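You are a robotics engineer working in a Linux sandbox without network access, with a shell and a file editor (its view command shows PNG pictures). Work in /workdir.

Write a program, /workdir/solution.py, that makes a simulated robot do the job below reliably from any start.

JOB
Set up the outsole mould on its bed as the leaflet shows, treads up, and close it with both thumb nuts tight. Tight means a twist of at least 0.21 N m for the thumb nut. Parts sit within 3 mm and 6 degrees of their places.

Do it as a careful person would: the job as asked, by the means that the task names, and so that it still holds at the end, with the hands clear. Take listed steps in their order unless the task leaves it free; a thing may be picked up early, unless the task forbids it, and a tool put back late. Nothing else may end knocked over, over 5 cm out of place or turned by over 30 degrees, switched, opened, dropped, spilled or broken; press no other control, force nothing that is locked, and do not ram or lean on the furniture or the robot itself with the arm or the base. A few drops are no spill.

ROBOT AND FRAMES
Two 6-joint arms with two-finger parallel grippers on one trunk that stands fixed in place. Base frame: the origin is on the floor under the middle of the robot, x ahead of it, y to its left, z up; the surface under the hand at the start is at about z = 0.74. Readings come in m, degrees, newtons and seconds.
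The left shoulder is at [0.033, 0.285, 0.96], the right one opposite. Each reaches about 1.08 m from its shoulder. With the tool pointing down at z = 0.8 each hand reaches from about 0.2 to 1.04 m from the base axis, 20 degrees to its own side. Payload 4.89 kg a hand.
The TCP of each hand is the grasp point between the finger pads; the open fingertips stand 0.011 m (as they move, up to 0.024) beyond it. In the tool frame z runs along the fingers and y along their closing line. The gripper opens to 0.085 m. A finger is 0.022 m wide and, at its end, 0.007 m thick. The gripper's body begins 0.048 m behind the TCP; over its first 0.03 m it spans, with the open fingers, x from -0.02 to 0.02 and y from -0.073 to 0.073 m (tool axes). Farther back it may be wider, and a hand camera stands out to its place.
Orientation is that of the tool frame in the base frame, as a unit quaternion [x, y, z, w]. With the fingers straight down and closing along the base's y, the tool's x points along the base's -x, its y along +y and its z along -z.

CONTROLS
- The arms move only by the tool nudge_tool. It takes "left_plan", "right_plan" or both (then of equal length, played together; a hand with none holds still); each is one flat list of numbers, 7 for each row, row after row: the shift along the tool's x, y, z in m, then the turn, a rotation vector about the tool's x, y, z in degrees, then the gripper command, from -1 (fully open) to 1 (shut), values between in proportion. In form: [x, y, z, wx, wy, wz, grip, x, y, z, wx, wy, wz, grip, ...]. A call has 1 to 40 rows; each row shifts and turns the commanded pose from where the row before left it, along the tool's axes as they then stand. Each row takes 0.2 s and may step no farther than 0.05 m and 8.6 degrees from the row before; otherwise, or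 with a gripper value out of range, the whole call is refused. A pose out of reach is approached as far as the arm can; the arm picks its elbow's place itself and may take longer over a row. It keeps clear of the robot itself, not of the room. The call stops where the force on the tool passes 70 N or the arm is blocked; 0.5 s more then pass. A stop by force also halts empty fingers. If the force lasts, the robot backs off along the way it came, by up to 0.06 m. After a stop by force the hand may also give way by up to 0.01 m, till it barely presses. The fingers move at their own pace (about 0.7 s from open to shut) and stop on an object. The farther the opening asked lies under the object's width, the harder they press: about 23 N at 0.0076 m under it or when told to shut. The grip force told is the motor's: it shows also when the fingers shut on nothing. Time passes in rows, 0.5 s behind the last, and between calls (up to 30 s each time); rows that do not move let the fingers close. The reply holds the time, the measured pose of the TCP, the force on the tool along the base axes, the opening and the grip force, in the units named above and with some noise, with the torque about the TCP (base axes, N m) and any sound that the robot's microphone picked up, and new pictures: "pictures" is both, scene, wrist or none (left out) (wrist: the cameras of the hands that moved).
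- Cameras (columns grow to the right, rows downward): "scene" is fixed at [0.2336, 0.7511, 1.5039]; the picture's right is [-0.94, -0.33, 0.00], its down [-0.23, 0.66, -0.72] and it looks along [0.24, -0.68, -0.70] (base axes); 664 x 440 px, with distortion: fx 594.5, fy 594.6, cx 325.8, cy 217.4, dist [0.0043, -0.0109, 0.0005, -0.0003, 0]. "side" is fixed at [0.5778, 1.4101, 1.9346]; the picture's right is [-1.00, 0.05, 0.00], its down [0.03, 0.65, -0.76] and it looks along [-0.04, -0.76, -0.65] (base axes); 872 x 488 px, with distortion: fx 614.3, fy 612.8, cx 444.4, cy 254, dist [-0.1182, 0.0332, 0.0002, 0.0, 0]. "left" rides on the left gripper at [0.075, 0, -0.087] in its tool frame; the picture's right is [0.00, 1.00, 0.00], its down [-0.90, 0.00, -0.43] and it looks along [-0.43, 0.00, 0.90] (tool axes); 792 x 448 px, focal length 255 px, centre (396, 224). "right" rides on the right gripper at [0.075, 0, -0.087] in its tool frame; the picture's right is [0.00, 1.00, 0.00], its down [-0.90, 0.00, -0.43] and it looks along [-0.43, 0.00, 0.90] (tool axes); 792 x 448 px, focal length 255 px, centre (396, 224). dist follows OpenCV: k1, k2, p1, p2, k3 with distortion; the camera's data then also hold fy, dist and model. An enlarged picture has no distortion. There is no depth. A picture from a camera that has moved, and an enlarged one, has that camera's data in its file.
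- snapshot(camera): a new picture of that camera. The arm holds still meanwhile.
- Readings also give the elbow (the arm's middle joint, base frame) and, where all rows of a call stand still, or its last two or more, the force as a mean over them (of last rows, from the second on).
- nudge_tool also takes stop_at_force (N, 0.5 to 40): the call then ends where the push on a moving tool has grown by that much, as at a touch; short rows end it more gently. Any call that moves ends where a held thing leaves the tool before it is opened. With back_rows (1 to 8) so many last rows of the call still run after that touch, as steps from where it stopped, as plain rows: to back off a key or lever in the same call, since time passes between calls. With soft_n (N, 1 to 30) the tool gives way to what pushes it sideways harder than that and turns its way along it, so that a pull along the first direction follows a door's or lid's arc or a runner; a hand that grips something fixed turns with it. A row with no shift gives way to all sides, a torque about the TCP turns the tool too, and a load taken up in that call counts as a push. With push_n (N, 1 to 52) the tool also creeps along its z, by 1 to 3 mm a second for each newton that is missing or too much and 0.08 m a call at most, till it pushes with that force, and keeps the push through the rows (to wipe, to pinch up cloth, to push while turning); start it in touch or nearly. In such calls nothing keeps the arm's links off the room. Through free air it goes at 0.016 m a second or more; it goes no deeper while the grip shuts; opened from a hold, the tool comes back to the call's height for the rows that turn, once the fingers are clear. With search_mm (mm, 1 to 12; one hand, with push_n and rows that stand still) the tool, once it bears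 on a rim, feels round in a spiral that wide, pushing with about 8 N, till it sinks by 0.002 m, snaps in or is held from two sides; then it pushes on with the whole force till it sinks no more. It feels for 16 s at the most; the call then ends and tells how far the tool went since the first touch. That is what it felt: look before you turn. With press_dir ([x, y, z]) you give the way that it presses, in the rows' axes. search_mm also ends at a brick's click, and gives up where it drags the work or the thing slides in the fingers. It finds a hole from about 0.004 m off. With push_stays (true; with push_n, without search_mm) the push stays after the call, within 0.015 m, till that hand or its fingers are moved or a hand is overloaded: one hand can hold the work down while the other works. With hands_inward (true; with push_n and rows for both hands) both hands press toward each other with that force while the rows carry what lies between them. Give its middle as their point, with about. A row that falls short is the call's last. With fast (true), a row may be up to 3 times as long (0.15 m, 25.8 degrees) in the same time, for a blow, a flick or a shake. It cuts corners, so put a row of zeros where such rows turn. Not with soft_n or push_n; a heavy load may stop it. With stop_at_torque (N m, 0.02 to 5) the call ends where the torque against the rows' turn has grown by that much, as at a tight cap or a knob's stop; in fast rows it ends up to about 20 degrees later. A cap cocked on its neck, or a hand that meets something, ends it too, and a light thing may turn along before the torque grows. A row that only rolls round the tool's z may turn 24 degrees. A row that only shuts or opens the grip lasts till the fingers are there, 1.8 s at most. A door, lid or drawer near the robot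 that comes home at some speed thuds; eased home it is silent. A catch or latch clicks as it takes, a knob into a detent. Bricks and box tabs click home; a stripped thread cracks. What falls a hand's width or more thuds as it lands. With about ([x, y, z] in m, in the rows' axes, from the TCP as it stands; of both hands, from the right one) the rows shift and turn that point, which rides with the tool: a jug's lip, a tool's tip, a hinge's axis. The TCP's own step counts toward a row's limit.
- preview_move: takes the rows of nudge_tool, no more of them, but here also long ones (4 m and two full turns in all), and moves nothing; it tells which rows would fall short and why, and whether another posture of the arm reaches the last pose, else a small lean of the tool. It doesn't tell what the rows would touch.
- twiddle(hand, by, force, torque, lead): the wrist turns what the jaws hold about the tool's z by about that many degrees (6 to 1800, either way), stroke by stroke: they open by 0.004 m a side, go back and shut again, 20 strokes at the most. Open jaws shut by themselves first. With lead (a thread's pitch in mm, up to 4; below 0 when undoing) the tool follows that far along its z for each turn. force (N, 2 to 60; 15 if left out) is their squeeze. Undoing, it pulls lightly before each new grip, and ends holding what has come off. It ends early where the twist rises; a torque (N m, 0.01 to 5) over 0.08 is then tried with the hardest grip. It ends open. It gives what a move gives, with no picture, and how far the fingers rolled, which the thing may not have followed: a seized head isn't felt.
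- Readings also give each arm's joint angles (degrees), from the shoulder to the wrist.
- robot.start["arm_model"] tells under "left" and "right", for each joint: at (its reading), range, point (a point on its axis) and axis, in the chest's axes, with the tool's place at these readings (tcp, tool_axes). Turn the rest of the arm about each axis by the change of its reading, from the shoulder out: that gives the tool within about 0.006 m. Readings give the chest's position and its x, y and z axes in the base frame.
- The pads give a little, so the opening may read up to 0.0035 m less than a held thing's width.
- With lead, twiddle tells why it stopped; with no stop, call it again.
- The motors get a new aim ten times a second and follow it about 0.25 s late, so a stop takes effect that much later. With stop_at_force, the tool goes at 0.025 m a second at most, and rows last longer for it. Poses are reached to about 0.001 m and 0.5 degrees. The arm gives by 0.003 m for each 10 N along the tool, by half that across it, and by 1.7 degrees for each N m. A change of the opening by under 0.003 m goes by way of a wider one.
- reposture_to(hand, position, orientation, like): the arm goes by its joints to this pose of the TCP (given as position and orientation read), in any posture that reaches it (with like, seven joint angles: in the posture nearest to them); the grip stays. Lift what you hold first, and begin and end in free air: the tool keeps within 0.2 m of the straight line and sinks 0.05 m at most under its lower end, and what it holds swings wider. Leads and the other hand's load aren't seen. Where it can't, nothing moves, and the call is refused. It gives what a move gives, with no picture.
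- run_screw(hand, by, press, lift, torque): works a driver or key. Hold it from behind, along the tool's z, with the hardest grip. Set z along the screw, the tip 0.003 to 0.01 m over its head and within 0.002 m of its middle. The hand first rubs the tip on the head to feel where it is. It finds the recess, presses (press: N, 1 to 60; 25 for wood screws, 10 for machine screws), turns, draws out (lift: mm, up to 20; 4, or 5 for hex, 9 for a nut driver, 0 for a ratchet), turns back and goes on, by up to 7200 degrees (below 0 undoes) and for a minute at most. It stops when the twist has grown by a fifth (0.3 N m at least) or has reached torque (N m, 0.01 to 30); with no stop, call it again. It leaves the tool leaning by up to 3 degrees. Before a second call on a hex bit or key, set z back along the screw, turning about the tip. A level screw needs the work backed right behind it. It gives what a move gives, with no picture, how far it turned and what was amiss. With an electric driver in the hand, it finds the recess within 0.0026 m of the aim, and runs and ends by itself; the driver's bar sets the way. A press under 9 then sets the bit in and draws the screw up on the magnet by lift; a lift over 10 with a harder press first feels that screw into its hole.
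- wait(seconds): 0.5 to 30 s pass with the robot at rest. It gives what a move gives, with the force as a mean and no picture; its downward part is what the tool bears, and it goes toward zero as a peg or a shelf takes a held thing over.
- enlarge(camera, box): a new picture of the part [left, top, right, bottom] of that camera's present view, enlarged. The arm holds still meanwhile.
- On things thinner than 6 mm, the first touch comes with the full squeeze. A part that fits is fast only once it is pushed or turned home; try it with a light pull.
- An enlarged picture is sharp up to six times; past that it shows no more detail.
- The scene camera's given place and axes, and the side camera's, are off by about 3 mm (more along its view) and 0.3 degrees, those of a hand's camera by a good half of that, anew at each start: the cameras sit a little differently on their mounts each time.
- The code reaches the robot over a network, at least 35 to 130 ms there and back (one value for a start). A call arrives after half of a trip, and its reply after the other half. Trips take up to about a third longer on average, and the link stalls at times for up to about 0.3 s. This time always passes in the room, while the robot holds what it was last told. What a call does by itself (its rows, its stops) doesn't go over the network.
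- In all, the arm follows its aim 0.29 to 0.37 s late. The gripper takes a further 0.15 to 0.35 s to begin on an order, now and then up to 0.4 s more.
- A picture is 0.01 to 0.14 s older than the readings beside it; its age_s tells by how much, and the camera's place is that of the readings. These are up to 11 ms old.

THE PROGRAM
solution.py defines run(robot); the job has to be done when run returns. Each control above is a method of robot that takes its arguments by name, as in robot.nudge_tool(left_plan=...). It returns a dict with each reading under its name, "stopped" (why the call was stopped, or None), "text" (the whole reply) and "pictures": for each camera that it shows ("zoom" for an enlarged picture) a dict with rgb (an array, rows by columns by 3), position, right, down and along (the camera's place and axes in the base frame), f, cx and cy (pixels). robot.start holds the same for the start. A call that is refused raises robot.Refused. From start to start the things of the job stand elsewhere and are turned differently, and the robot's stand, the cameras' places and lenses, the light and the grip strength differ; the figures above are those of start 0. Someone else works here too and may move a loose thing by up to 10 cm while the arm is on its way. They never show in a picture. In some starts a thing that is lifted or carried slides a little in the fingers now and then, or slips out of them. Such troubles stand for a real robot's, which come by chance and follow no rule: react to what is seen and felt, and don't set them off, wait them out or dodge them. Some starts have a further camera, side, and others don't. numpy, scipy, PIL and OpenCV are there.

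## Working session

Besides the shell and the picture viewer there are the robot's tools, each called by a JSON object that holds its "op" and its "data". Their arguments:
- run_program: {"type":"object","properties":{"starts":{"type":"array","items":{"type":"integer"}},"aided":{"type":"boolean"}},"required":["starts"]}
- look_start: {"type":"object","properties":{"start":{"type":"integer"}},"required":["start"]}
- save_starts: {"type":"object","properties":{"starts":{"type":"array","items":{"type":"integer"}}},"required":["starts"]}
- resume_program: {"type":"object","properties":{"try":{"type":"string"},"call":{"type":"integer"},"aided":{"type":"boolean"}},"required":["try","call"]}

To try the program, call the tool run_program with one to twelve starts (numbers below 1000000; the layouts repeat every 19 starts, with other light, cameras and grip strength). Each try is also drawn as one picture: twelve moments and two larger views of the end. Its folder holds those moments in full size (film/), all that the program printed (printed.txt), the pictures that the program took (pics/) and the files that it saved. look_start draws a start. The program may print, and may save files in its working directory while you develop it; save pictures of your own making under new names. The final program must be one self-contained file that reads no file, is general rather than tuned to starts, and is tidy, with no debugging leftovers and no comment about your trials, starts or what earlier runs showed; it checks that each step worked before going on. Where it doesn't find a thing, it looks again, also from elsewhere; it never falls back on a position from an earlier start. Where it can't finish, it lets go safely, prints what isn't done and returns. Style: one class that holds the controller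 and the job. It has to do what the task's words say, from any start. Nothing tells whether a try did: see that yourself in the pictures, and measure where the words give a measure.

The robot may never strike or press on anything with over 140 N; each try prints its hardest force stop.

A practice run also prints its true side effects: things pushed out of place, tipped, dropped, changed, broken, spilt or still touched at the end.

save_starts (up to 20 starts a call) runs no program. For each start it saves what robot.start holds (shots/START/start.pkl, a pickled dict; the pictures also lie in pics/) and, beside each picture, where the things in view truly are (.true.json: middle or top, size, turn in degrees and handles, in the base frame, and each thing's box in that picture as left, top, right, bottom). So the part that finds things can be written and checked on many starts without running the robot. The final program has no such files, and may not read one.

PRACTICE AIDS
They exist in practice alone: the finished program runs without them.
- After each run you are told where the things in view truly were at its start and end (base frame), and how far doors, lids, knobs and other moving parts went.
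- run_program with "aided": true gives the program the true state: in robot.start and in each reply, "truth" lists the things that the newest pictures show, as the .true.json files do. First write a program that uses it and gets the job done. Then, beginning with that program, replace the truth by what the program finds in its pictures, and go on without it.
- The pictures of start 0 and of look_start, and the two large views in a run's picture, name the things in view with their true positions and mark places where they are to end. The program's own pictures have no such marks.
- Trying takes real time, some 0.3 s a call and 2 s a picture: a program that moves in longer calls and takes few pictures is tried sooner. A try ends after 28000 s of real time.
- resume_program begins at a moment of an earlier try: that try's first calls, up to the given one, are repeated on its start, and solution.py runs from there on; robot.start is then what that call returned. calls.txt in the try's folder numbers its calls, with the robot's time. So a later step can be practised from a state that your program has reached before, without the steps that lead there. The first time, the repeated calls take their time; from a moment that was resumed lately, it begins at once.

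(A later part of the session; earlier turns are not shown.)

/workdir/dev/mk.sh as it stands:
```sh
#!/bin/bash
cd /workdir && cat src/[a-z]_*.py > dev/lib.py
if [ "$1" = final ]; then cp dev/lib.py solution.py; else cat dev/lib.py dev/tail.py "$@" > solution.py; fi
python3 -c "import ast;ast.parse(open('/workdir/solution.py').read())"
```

{"op": "run_program", "data": {"starts": [160,164,165,166,167,168,169,170,171,172], "aided": true}}

```text
start 160: the program ran to its end; ended at 1673 s after 616 calls; force stops 0; side effects: none; picture: runs/021_start160/film.png
truly, at the start (base frame, m): heel tread insert middle [0.415, -0.462, 0.748], turned 31.0 degrees; arch tread insert middle [0.703, -0.098, 0.748], turned 140.0 degrees; toe tread insert middle [0.644, -0.507, 0.748], turned 72.0 degrees; size button middle [0.469, -0.194, 0.75], turned -131.0 degrees; guide pin middle [0.463, -0.244, 0.763], turned -159.0 degrees; guide pin middle [0.445, 0.023, 0.763], turned -105.0 degrees; guide pin middle [0.56, -0.188, 0.763], turned -137.0 degrees; guide pin middle [0.561, -0.249, 0.763], turned 20.0 degrees; side ring middle [0.445, 0.18, 0.75], turned 2.0 degrees; side ring middle [0.658, 0.376, 0.75], turned -92.0 degrees; mould lid middle [0.807, 0.359, 0.757], turned 106.0 degrees; sprue bush middle [0.343, -0.071, 0.749], turned 54.0 degrees; thumb nut middle [0.415, -0.031, 0.748], turned -19.0 degrees; thumb nut middle [0.69, -0.278, 0.748], turned 90.0 degrees; leaflet middle [0.879, -0.08, 0.873], turned -89.0 degrees
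truly, at the end (base frame, m): heel tread insert middle [0.57, 0.055, 0.767], turned -90.0 degrees; arch tread insert middle [0.57, 0.0, 0.767], turned -90.0 degrees; toe tread insert middle [0.571, -0.055, 0.767], turned -90.0 degrees; size button middle [0.57, 0.0, 0.769], turned -139.0 degrees; guide pin middle [0.523, -0.078, 0.776], turned -128.0 degrees; guide pin middle [0.523, 0.078, 0.776], turned -135.0 degrees; guide pin middle [0.617, 0.078, 0.776], turned -122.0 degrees; guide pin middle [0.617, -0.078, 0.776], turned -11.0 degrees; side ring middle [0.539, 0.0, 0.775], turned -90.0 degrees; side ring middle [0.601, 0.0, 0.775], turned -90.0 degrees; mould lid middle [0.569, 0.0, 0.801], turned -90.0 degrees; sprue bush middle [0.569, 0.061, 0.795], turned 70.0 degrees; thumb nut middle [0.57, -0.118, 0.8], turned 38.0 degrees; thumb nut middle [0.57, 0.118, 0.8], turned 63.0 degrees; heel pod middle [0.495, 0.58, 0.747], turned -90.0 degrees; light module middle [0.565, 0.565, 0.747], turned -82.0 degrees
#87 Looking again: the heel insert slipped out of the fingers.
#334 Looking again: the lid slipped out of the fingers.
#429 Looking again: the thumb nut slipped out of the fingers.
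#616 The mould is set up and closed.

start 164: the program ran to its end; ended at 1127 s after 382 calls; force stops 0; side effects: none; picture: runs/021_start164/film.png
truly, at the start (base frame, m): heel tread insert middle [0.75, -0.489, 0.748], turned 52.0 degrees; arch tread insert middle [0.469, -0.099, 0.748], turned -173.0 degrees; toe tread insert middle [0.788, -0.058, 0.748], turned 0.0 degrees; size button middle [0.432, -0.381, 0.75], turned -3.0 degrees; guide pin middle [0.643, -0.19, 0.763], turned 155.0 degrees; guide pin middle [0.817, -0.362, 0.763], turned -6.0 degrees; guide pin middle [0.604, -0.16, 0.763], turned 129.0 degrees; guide pin middle [0.529, -0.193, 0.763], turned -120.0 degrees; side ring middle [0.453, 0.267, 0.75], turned 84.0 degrees; side ring middle [0.59, 0.287, 0.75], turned 106.0 degrees; mould lid middle [0.891, 0.298, 0.757], turned 163.0 degrees; sprue bush middle [0.775, -0.172, 0.749], turned 141.0 degrees; thumb nut middle [0.772, 0.124, 0.748], turned -15.0 degrees; thumb nut middle [0.632, -0.379, 0.748], turned -166.0 degrees
truly, at the end (base frame, m): heel tread insert middle [0.67, 0.056, 0.767], turned -90.0 degrees; arch tread insert middle [0.671, 0.001, 0.767], turned -90.0 degrees; toe tread insert middle [0.671, -0.055, 0.767], turned -90.0 degrees; size button middle [0.67, 0.0, 0.769], turned 40.0 degrees; guide pin middle [0.717, -0.078, 0.776], turned 111.0 degrees; guide pin middle [0.623, 0.078, 0.776], turned -7.0 degrees; guide pin middle [0.623, -0.078, 0.776], turned 55.0 degrees; guide pin middle [0.717, 0.079, 0.776], turned -104.0 degrees; side ring middle [0.639, -0.001, 0.775], turned -90.0 degrees; side ring middle [0.701, 0.0, 0.775], turned -90.0 degrees; mould lid middle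 [0.671, 0.0, 0.801], turned -90.0 degrees; sprue bush middle [0.671, 0.06, 0.795], turned 155.0 degrees; thumb nut middle [0.67, 0.118, 0.8], turned -85.0 degrees; thumb nut middle [0.67, -0.118, 0.8], turned -160.0 degrees; heel pod middle [0.595, 0.58, 0.747], turned -90.0 degrees; heel pod middle [0.6, 0.64, 0.747], turned -90.0 degrees
#382 The mould is set up and closed.

start 165: the program ran to its end; ended at 1284 s after 463 calls; force stops 0; side effects: none; picture: runs/021_start165/film.png
truly, at the start (base frame, m): heel tread insert middle [0.72, -0.138, 0.748], turned -96.0 degrees; arch tread insert middle [0.462, -0.452, 0.748], turned 31.0 degrees; toe tread insert middle [0.579, -0.519, 0.748], turned 122.0 degrees; size button middle [0.334, -0.113, 0.75], turned -178.0 degrees; guide pin middle [0.687, -0.363, 0.763], turned 29.0 degrees; guide pin middle [0.404, -0.124, 0.763], turned 130.0 degrees; guide pin middle [0.334, -0.192, 0.763], turned -170.0 degrees; guide pin middle [0.457, -0.165, 0.763], turned 136.0 degrees; side ring middle [0.399, 0.196, 0.75], turned 41.0 degrees; side ring middle [0.773, 0.432, 0.75], turned 176.0 degrees; mould lid middle [0.773, 0.226, 0.757], turned -179.0 degrees; sprue bush middle [0.511, -0.333, 0.749], turned 161.0 degrees; thumb nut middle [0.662, -0.496, 0.748], turned -90.0 degrees; thumb nut middle [0.464, -0.071, 0.748], turned 22.0 degrees
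truly, at the end (base frame, m): heel tread insert middle [0.57, 0.055, 0.767], turned -90.0 degrees; arch tread insert middle [0.571, 0.001, 0.767], turned -90.0 degrees; toe tread insert middle [0.571, -0.055, 0.767], turned -90.0 degrees; size button middle [0.571, 0.001, 0.769], turned 175.0 degrees; guide pin middle [0.524, -0.078, 0.776], turned 58.0 degrees; guide pin middle [0.523, 0.078, 0.776], turned 115.0 degrees; guide pin middle [0.617, -0.078, 0.776], turned 145.0 degrees; guide pin middle [0.617, 0.078, 0.776], turned 151.0 degrees; side ring middle [0.539, 0.0, 0.775], turned -90.0 degrees; side ring middle [0.601, -0.001, 0.775], turned -90.0 degrees; mould lid middle [0.571, 0.0, 0.801], turned -90.0 degrees; sprue bush middle [0.571, 0.06, 0.795], turned -168.0 degrees; thumb nut middle [0.57, -0.118, 0.8], turned -53.0 degrees; thumb nut middle [0.57, 0.118, 0.8], turned 10.0 degrees; heel pod middle [0.495, 0.58, 0.747], turned -90.0 degrees; light module middle [0.565, 0.565, 0.747], turned -82.0 degrees
#89 Looking again: the toe insert is not between the fingers.
#463 The mould is set up and closed.

start 166: the program ran to its end; ended at 1226 s after 447 calls; force stops 0; side effects: none; picture: runs/021_start166/film.png
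truly, at the start (base frame, m): heel tread insert middle [0.465, -0.105, 0.748], turned -105.0 degrees; arch tread insert middle [0.512, -0.371, 0.748], turned 125.0 degrees; toe tread insert middle [0.447, -0.492, 0.748], turned -171.0 degrees; size button middle [0.747, -0.125, 0.75], turned 13.0 degrees; guide pin middle [0.685, -0.203, 0.763], turned 91.0 degrees; guide pin middle [0.726, -0.386, 0.763], turned -15.0 degrees; guide pin middle [0.766, -0.429, 0.763], turned 14.0 degrees; guide pin middle [0.464, -0.173, 0.763], turned 60.0 degrees; side ring middle [0.462, 0.258, 0.75], turned 82.0 degrees; side ring middle [0.661, 0.255, 0.75], turned -84.0 degrees; mould lid middle [0.846, 0.321, 0.757], turned -122.0 degrees; sprue bush middle [0.644, -0.548, 0.749], turned 144.0 degrees; thumb nut middle [0.518, -0.256, 0.748], turned -77.0 degrees; thumb nut middle [0.605, -0.226, 0.748], turned 116.0 degrees; trial outsole middle [0.915, -0.439, 0.744], turned -4.0 degrees; trial outsole middle [0.915, -0.539, 0.744], turned 5.0 degrees
truly, at the end (base frame, m): heel tread insert middle [0.619, 0.006, 0.767], turned -90.0 degrees; arch tread insert middle [0.62, -0.049, 0.767], turned -90.0 degrees; toe tread insert middle [0.621, -0.104, 0.767], turned -90.0 degrees; size button middle [0.62, -0.049, 0.769], turned 12.0 degrees; guide pin middle [0.573, -0.128, 0.776], turned 16.0 degrees; guide pin middle [0.667, -0.128, 0.776], turned -31.0 degrees; guide pin middle [0.573, 0.028, 0.776], turned 30.0 degrees; guide pin middle [0.667, 0.028, 0.776], turned 77.0 degrees; side ring middle [0.589, -0.051, 0.775], turned -90.0 degrees; side ring middle [0.651, -0.049, 0.775], turned -90.0 degrees; mould lid middle [0.619, -0.051, 0.801], turned -90.0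 degrees; sprue bush middle [0.619, 0.009, 0.795], turned -112.0 degrees; thumb nut middle [0.62, 0.068, 0.8], turned -78.0 degrees; thumb nut middle [0.62, -0.168, 0.8], turned 175.0 degrees; heel pod middle [0.545, 0.53, 0.747], turned -90.0 degrees; heel pod middle [0.55, 0.59, 0.747], turned -90.0 degrees
#209 Looking again: the blue side ring slipped out of the fingers.
#447 The mould is set up and closed.

start 167: the program ran to its end; ended at 1098 s after 380 calls; force stops 0; side effects: none; picture: runs/021_start167/film.png
truly, at the start (base frame, m): heel tread insert middle [0.459, -0.017, 0.748], turned 178.0 degrees; arch tread insert middle [0.573, -0.493, 0.748], turned 48.0 degrees; toe tread insert middle [0.317, -0.225, 0.748], turned 134.0 degrees; size button middle [0.729, -0.098, 0.75], turned -152.0 degrees; guide pin middle [0.331, -0.374, 0.763], turned -164.0 degrees; guide pin middle [0.724, 0.037, 0.763], turned -35.0 degrees; guide pin middle [0.708, -0.187, 0.763], turned -67.0 degrees; guide pin middle [0.746, -0.337, 0.763], turned -149.0 degrees; side ring middle [0.361, 0.126, 0.75], turned 46.0 degrees; side ring middle [0.574, 0.278, 0.75], turned 66.0 degrees; mould lid middle [0.764, 0.319, 0.757], turned -93.0 degrees; sprue bush middle [0.534, -0.406, 0.749], turned -106.0 degrees; thumb nut middle [0.558, -0.286, 0.748], turned 168.0 degrees; thumb nut middle [0.486, -0.199, 0.748], turned 18.0 degrees; leaflet middle [0.879, -0.07, 0.873], turned -90.0 degrees; trial outsole middle [0.865, -0.389, 0.744], turned -4.0 degrees
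truly, at the end (base frame, m): heel tread insert middle [0.57, 0.055, 0.767], turned -90.0 degrees; arch tread insert middle [0.57, 0.001, 0.767], turned -90.0 degrees; toe tread insert middle [0.571, -0.056, 0.767], turned -90.0 degrees; size button middle [0.57, 0.001, 0.769], turned -140.0 degrees; guide pin middle [0.523, 0.078, 0.776], turned -164.0 degrees; guide pin middle [0.617, 0.078, 0.776], turned -34.0 degrees; guide pin middle [0.617, -0.078, 0.776], turned -114.0 degrees; guide pin middle [0.523, -0.078, 0.776], turned -119.0 degrees; side ring middle [0.539, 0.0, 0.775], turned -90.0 degrees; side ring middle [0.602, 0.0, 0.775], turned -90.0 degrees; mould lid middle [0.57, -0.001, 0.801], turned -90.0 degrees; sprue bush middle [0.571, 0.059, 0.795], turned -61.0 degrees; thumb nut middle [0.57, 0.118, 0.8], turned 174.0 degrees; thumb nut middle [0.57, -0.118, 0.8], turned -39.0 degrees; heel pod middle [0.495, 0.58, 0.747], turned -90.0 degrees; light module middle [0.565, 0.565, 0.747], turned -82.0 degrees
#380 The mould is set up and closed.

start 168: the program ran to its end; ended at 1114 s after 378 calls; force stops 0; side effects: none; picture: runs/021_start168/film.png
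truly, at the start (base frame, m): heel tread insert middle [0.81, -0.505, 0.748], turned 131.0 degrees; arch tread insert middle [0.631, -0.427, 0.748], turned 20.0 degrees; toe tread insert middle [0.575, -0.302, 0.748], turned -73.0 degrees; size button middle [0.478, -0.23, 0.75], turned -146.0 degrees; guide pin middle [0.518, -0.144, 0.763], turned -68.0 degrees; guide pin middle [0.43, -0.326, 0.763], turned 123.0 degrees; guide pin middle [0.787, -0.389, 0.763], turned 178.0 degrees; guide pin middle [0.823, -0.302, 0.763], turned 132.0 degrees; side ring middle [0.549, 0.19, 0.75], turned 107.0 degrees; side ring middle [0.68, 0.15, 0.75], turned -101.0 degrees; mould lid middle [0.854, 0.222, 0.757], turned -71.0 degrees; sprue bush middle [0.611, -0.579, 0.749], turned -11.0 degrees; thumb nut middle [0.651, -0.328, 0.748], turned -159.0 degrees; thumb nut middle [0.463, -0.504, 0.748], turned 161.0 degrees
truly, at the end (base frame, m): heel tread insert middle [0.67, -0.045, 0.767], turned -90.0 degrees; arch tread insert middle [0.671, -0.1, 0.767], turned -90.0 degrees; toe tread insert middle [0.671, -0.155, 0.767], turned -90.0 degrees; size button middle [0.671, -0.1, 0.769], turned -131.0 degrees; guide pin middle [0.717, -0.178, 0.776], turned -113.0 degrees; guide pin middle [0.623, -0.022, 0.776], turned 123.0 degrees; guide pin middle [0.623, -0.178, 0.776], turned -151.0 degrees; guide pin middle [0.717, -0.022, 0.776], turned 146.0 degrees; side ring middle [0.639, -0.1, 0.775], turned -90.0 degrees; side ring middle [0.701, -0.099, 0.775], turned -90.0 degrees; mould lid middle [0.67, -0.1, 0.801], turned -90.0 degrees; sprue bush middle [0.67, -0.04, 0.795], turned 64.0 degrees; thumb nut middle [0.67, -0.218, 0.8], turned 149.0 degrees;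 thumb nut middle [0.67, 0.018, 0.8], turned -162.0 degrees; heel pod middle [0.595, 0.48, 0.747], turned -90.0 degrees; heel pod middle [0.6, 0.54, 0.747], turned -90.0 degrees
#378 The mould is set up and closed.

start 169: the program ran to its end; ended at 1201 s after 439 calls; force stops 0; side effects: none; picture: runs/021_start169/film.png
truly, at the start (base frame, m): heel tread insert middle [0.483, -0.239, 0.748], turned 16.0 degrees; arch tread insert middle [0.331, -0.272, 0.748], turned 5.0 degrees; toe tread insert middle [0.426, -0.427, 0.748], turned -52.0 degrees; size button middle [0.569, -0.359, 0.75], turned -64.0 degrees; guide pin middle [0.47, -0.072, 0.746], turned 107.0 degrees; guide pin middle [0.392, -0.025, 0.763], turned 58.0 degrees; guide pin middle [0.668, -0.224, 0.763], turned -140.0 degrees; guide pin middle [0.702, -0.544, 0.763], turned -20.0 degrees; side ring middle [0.383, 0.309, 0.75], turned 110.0 degrees; side ring middle [0.524, 0.228, 0.75], turned -94.0 degrees; mould lid middle [0.799, 0.271, 0.757], turned -128.0 degrees; sprue bush middle [0.696, -0.088, 0.749], turned -43.0 degrees; thumb nut middle [0.398, -0.119, 0.748], turned 163.0 degrees; thumb nut middle [0.655, -0.381, 0.748], turned -157.0 degrees; leaflet middle [0.853, -0.119, 0.873], turned -98.0 degrees
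truly, at the end (base frame, m): heel tread insert middle [0.57, 0.006, 0.767], turned -90.0 degrees; arch tread insert middle [0.571, -0.05, 0.767], turned -90.0 degrees; toe tread insert middle [0.571, -0.105, 0.767], turned -90.0 degrees; size button middle [0.57, -0.05, 0.769], turned -12.0 degrees; guide pin middle [0.523, -0.128, 0.776], turned 109.0 degrees; guide pin middle [0.617, 0.028, 0.776], turned 59.0 degrees; guide pin middle [0.617, -0.128, 0.776], turned -155.0 degrees; guide pin middle [0.523, 0.028, 0.776], turned 85.0 degrees; side ring middle [0.539, -0.05, 0.775], turned -90.0 degrees; side ring middle [0.601, -0.05, 0.775], turned -90.0 degrees; mould lid middle [0.571, -0.05, 0.801], turned -90.0 degrees; sprue bush middle [0.571, 0.01, 0.795], turned -43.0 degrees; thumb nut middle [0.57, 0.068, 0.8], turned 139.0 degrees; thumb nut middle [0.57, -0.168, 0.8], turned -166.0 degrees; heel pod middle [0.495, 0.53, 0.747], turned -90.0 degrees; heel pod middle [0.5, 0.59, 0.747], turned -90.0 degrees
#142 Looking again: the size button is not between the fingers.
#439 The mould is set up and closed.

start 170: the program ran to its end; ended at 1190 s after 405 calls; force stops 0; side effects: none; picture: runs/021_start170/film.png
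truly, at the start (base frame, m): heel tread insert middle [0.76, -0.519, 0.748], turned 19.0 degrees; arch tread insert middle [0.382, -0.319, 0.748], turned -55.0 degrees; toe tread insert middle [0.553, -0.515, 0.748], turned 153.0 degrees; size button middle [0.71, -0.058, 0.75], turned 100.0 degrees; guide pin middle [0.471, 0.02, 0.763], turned -165.0 degrees; guide pin middle [0.648, -0.202, 0.763], turned 55.0 degrees; guide pin middle [0.608, -0.329, 0.763], turned -29.0 degrees; guide pin middle [0.548, -0.385, 0.763], turned -30.0 degrees; side ring middle [0.443, 0.141, 0.75], turned -9.0 degrees; side ring middle [0.635, 0.218, 0.75], turned -81.0 degrees; mould lid middle [0.865, 0.256, 0.757], turned 114.0 degrees; sprue bush middle [0.556, -0.281, 0.749], turned 102.0 degrees; thumb nut middle [0.756, -0.02, 0.748], turned -162.0 degrees; thumb nut middle [0.768, -0.234, 0.748], turned 0.0 degrees; leaflet middle [0.907, -0.14, 0.873], turned -90.0 degrees
truly, at the end (base frame, m): heel tread insert middle [0.62, 0.006, 0.767], turned -90.0 degrees; arch tread insert middle [0.62, -0.049, 0.767], turned -90.0 degrees; toe tread insert middle [0.621, -0.105, 0.767], turned -90.0 degrees; size button middle [0.619, -0.049, 0.769], turned 115.0 degrees; guide pin middle [0.667, -0.128, 0.776], turned 148.0 degrees; guide pin middle [0.573, -0.128, 0.776], turned -14.0 degrees; guide pin middle [0.573, 0.028, 0.776], turned -12.0 degrees; guide pin middle [0.667, 0.028, 0.776], turned 14.0 degrees; side ring middle [0.589, -0.051, 0.775], turned -90.0 degrees; side ring middle [0.651, -0.051, 0.775], turned -90.0 degrees; mould lid middle [0.619, -0.05, 0.801], turned -90.0 degrees; sprue bush middle [0.62, 0.01, 0.795], turned 117.0 degrees; thumb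 nut middle [0.62, 0.068, 0.8], turned 156.0 degrees; thumb nut middle [0.62, -0.168, 0.8], turned -6.0 degrees; heel pod middle [0.545, 0.53, 0.747], turned -90.0 degrees; heel pod middle [0.55, 0.59, 0.747], turned -90.0 degrees
#405 The mould is set up and closed.

start 171: the program ran to its end; ended at 1169 s after 421 calls; force stops 0; side effects: none; picture: runs/021_start171/film.png
truly, at the start (base frame, m): heel tread insert middle [0.383, -0.089, 0.748], turned -128.0 degrees; arch tread insert middle [0.529, -0.299, 0.748], turned -95.0 degrees; toe tread insert middle [0.374, -0.45, 0.748], turned -14.0 degrees; size button middle [0.719, -0.097, 0.75], turned 171.0 degrees; guide pin middle [0.484, -0.039, 0.763], turned 42.0 degrees; guide pin middle [0.665, -0.321, 0.763], turned 28.0 degrees; guide pin middle [0.68, -0.379, 0.763], turned 44.0 degrees; guide pin middle [0.734, -0.25, 0.763], turned -146.0 degrees; side ring middle [0.352, 0.132, 0.75], turned 139.0 degrees; side ring middle [0.59, 0.26, 0.75], turned -120.0 degrees; mould lid middle [0.789, 0.319, 0.757], turned 103.0 degrees; sprue bush middle [0.418, -0.199, 0.749], turned 7.0 degrees; thumb nut middle [0.682, -0.191, 0.748], turned -12.0 degrees; thumb nut middle [0.448, -0.265, 0.748], turned 47.0 degrees; leaflet middle [0.879, -0.07, 0.873], turned -90.0 degrees
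truly, at the end (base frame, m): heel tread insert middle [0.57, 0.055, 0.767], turned -90.0 degrees; arch tread insert middle [0.571, 0.001, 0.767], turned -90.0 degrees; toe tread insert middle [0.571, -0.055, 0.767], turned -90.0 degrees; size button middle [0.571, 0.002, 0.769], turned 154.0 degrees; guide pin middle [0.523, -0.078, 0.776], turned 73.0 degrees; guide pin middle [0.617, -0.078, 0.776], turned 13.0 degrees; guide pin middle [0.523, 0.078, 0.776], turned 76.0 degrees; guide pin middle [0.617, 0.079, 0.776], turned -117.0 degrees; side ring middle [0.54, 0.0, 0.775], turned -90.0 degrees; side ring middle [0.602, 0.001, 0.775], turned -90.0 degrees; mould lid middle [0.57, 0.0, 0.801], turned -90.0 degrees; sprue bush middle [0.57, 0.06, 0.795], turned 23.0 degrees; thumb nut middle [0.57, -0.118, 0.8], turned -41.0 degrees; thumb nut middle [0.57, 0.118, 0.8], turned 33.0 degrees; heel pod middle [0.495, 0.58, 0.747], turned -90.0 degrees; light module middle [0.565, 0.565, 0.747], turned -82.0 degrees
#124 Looking again: the size button is not between the fingers.
#421 The mould is set up and closed.

start 172: the program ran to its end; ended at 1274 s after 459 calls; force stops 0; side effects: none; picture: runs/021_start172/film.png
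truly, at the start (base frame, m): heel tread insert middle [0.561, -0.146, 0.748], turned 91.0 degrees; arch tread insert middle [0.635, -0.332, 0.748], turned 97.0 degrees; toe tread insert middle [0.898, -0.336, 0.748], turned 15.0 degrees; size button middle [0.879, -0.424, 0.75], turned 88.0 degrees; guide pin middle [0.688, -0.037, 0.763], turned -156.0 degrees; guide pin middle [0.612, -0.194, 0.763], turned -13.0 degrees; guide pin middle [0.829, -0.178, 0.763], turned 25.0 degrees; guide pin middle [0.905, -0.211, 0.763], turned -166.0 degrees; side ring middle [0.548, 0.105, 0.75], turned 45.0 degrees; side ring middle [0.782, 0.345, 0.75], turned -99.0 degrees; mould lid middle [0.994, 0.316, 0.757], turned 136.0 degrees; sprue bush middle [0.722, -0.488, 0.749], turned 122.0 degrees; thumb nut middle [0.692, -0.435, 0.748], turned -146.0 degrees; thumb nut middle [0.913, -0.119, 0.748], turned 95.0 degrees
truly, at the end (base frame, m): heel tread insert middle [0.77, 0.056, 0.767], turned -90.0 degrees; arch tread insert middle [0.771, 0.001, 0.767], turned -90.0 degrees; toe tread insert middle [0.771, -0.055, 0.767], turned -90.0 degrees; size button middle [0.77, 0.001, 0.769], turned 138.0 degrees; guide pin middle [0.723, -0.078, 0.776], turned -140.0 degrees; guide pin middle [0.817, 0.078, 0.776], turned 54.0 degrees; guide pin middle [0.723, 0.078, 0.776], turned 37.0 degrees; guide pin middle [0.817, -0.078, 0.776], turned 168.0 degrees; side ring middle [0.739, 0.0, 0.775], turned -90.0 degrees; side ring middle [0.801, 0.0, 0.775], turned -90.0 degrees; mould lid middle [0.769, -0.001, 0.801], turned -90.0 degrees; sprue bush middle [0.769, 0.059, 0.795], turned -137.0 degrees; thumb nut middle [0.77, -0.118, 0.8], turned -156.0 degrees; thumb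 nut middle [0.77, 0.118, 0.8], turned 40.0 degrees
#307 Looking again: the thumb nut slipped out of the fingers.
#459 The mould is set up and closed.
```

```bash
cd /workdir/dev; export PYTHONPATH=.:$PYTHONPATH; cat t28.py | head -20; python3 t28.py 021 2>&1 | cut -c1-230 | head -24
```

```text
from util import *
import sys,re
for run in sys.argv[1:]:
    d=pickle.load(open(f'/workdir/runs/{run}/log.pkl','rb')); V=d['views']
    L=open(f'/workdir/runs/{run}/log.txt').read().split('\n')
    print(run); out={1:[],-1:[]}
    for i,l in enumerate(L):
        m=re.search(r'#(\d+) t=(\d+) twidd (.) .*?<\[ *([-\d.]+) +([-\d.]+) +([-\d.]+) *\]',l)
        if not m: continue
        n=int(m[1]); p=np.array([float(m[k]) for k in (4,5,6)])/1e3
        def tr(vs):
            for v in vs:
                if v['truth']:
                    T=v['truth'][0]; T=T['things'] if isinstance(T,dict) else T
                    c=[t for t in T if t['name']=='thumb nut' and np.linalg.norm(np.array(t['centre'][:2])-p[:2])<0.01]
                    if c: return c[0]
        a=tr([v for v in V if v['call']<n][::-1]); b=tr([v for v in V if v['call']>n])
        r=re.search(r'rolled: ([-\d.]+).*strokes: (\d+)',L[i+1])
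        why=l.split(']')[-1].strip()
        out[1 if (inverse(d['bed'])@pose(p))[0,3]>0 else -1].append('%s%d/%s:%s%s'%(m[3],float(r[1]),r[2],'%d'%((a['yaw']-b['yaw']+20)%360-20) if a and b else '?','!' if 'asked' in why else '('+why+')' if why else ''))
Traceback (most recent call last):
  File "/workdir/dev/t28.py", line 4, in <module>
    d=pickle.load(open(f'/workdir/runs/{run}/log.pkl','rb')); V=d['views']
                  ~~~~^^^^^^^^^^^^^^^^^^^^^^^^^^^^^^^^^^^^^
FileNotFoundError: [Errno 2] No such file or directory: '/workdir/runs/021/log.pkl'
```

View /workdir/runs/021_start160/film.png

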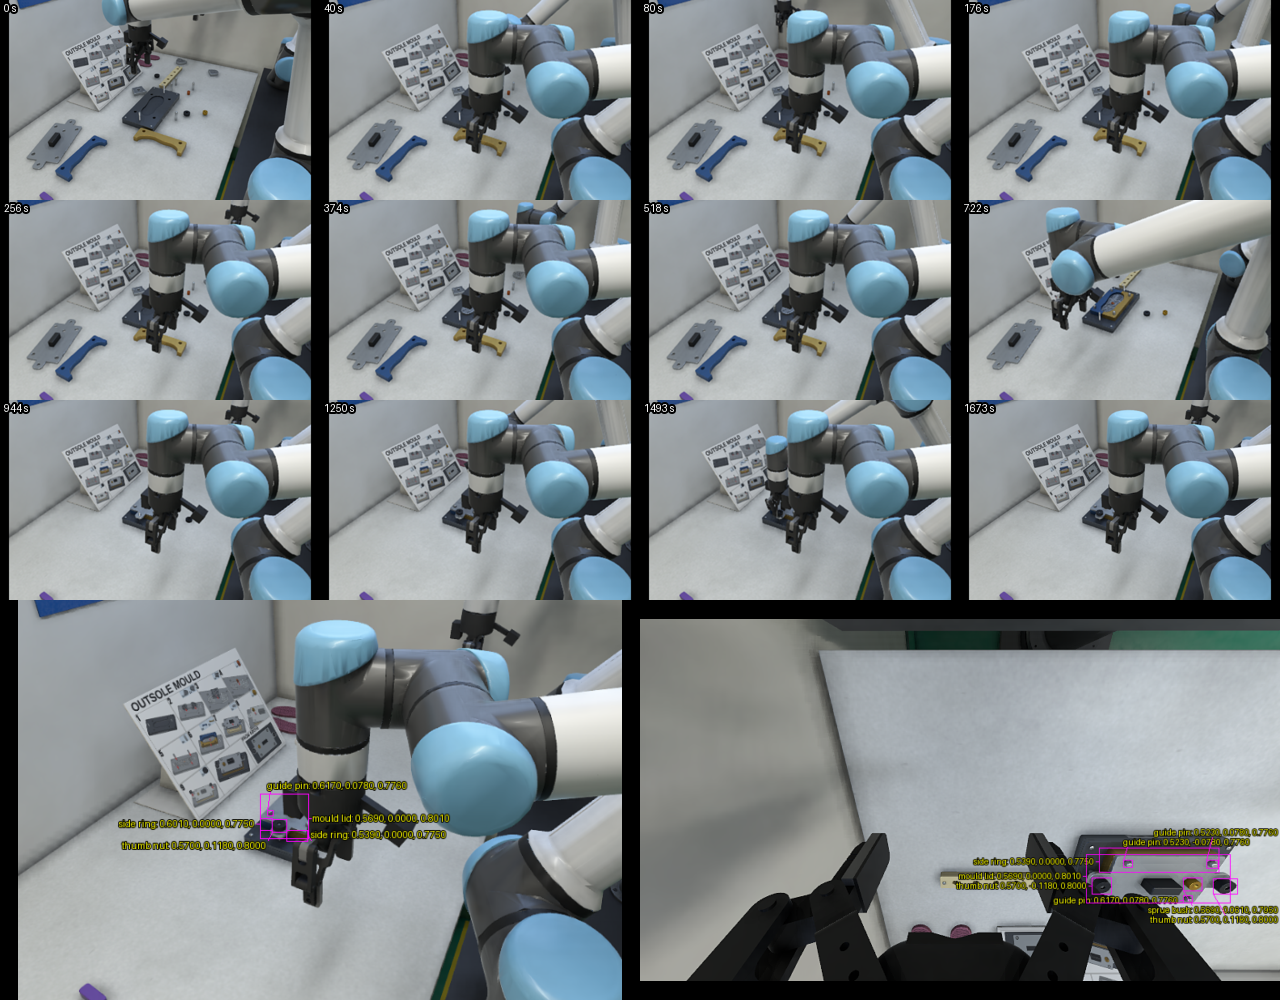

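```bash
cd /workdir/dev; export PYTHONPATH=.:$PYTHONPATH; python3 t28.py $(cd ../runs; ls -d 021_*) 2>&1 | cut -c1-200 | head -40
```

```text
021_start160
   r1050/7:330 r787/6:69 r720/7:-16 r90/2:1
   r1050/7:329 r870/6:149 r720/6:299 r90/3:0
021_start164
   r1050/7:323 r870/6:145 r234/4:276!
   l1050/7:329 r870/6:152 r254/4:294!
021_start165
   r1050/7:329 r823/6:102 r311/5:-16!
   r1050/7:337 r887/7:162 r254/4:248!
021_start166
   r1050/7:330 r840/6:122 r232/4:299!
   r1050/7:326 r806/6:81 r341/4:-19 r0/2:4!
021_start167
   r1050/7:331 r726/6:1 r408/5:83!
   r1050/7:328 r858/6:137 r254/4:279!
021_start168
   r1050/7:329 r859/6:138 r301/6:305!
   r1060/7:-16 r842/6:113 r264/4:287!
021_start169
   r1050/7:327 r870/6:150 r234/4:267!
   l1060/7:332 r870/6:151 r254/4:291!
021_start170
   r1050/7:330 r834/6:108 r331/6:303!
   l1060/7:-19 r844/6:124 r651/7:312 r90/3:0
021_start171
   r1050/7:332 r1005/7:287 r222/6:130!
   r1050/7:331 r870/6:153 r261/4:280!
021_start172
   r1050/7:329 r796/6:75 r313/5:11!
   r1050/7:328 l841/6:123 l236/4:292!
```

```bash
cd /workdir; dev/mk.sh final; cp -r src src_v7; awk 'length>120' solution.py | wc -l; python3 -m pyflakes solution.py 2>&1 | head; grep -n "open(\|truth\|pickle\|imwrite" solution.py | head; wc -l solution.py; md5sum solution.py
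```

```text
0
python3.13: No module named pyflakes
1525 solution.py
baf97988cf37c1ec714dd205c256bda5  solution.py
```

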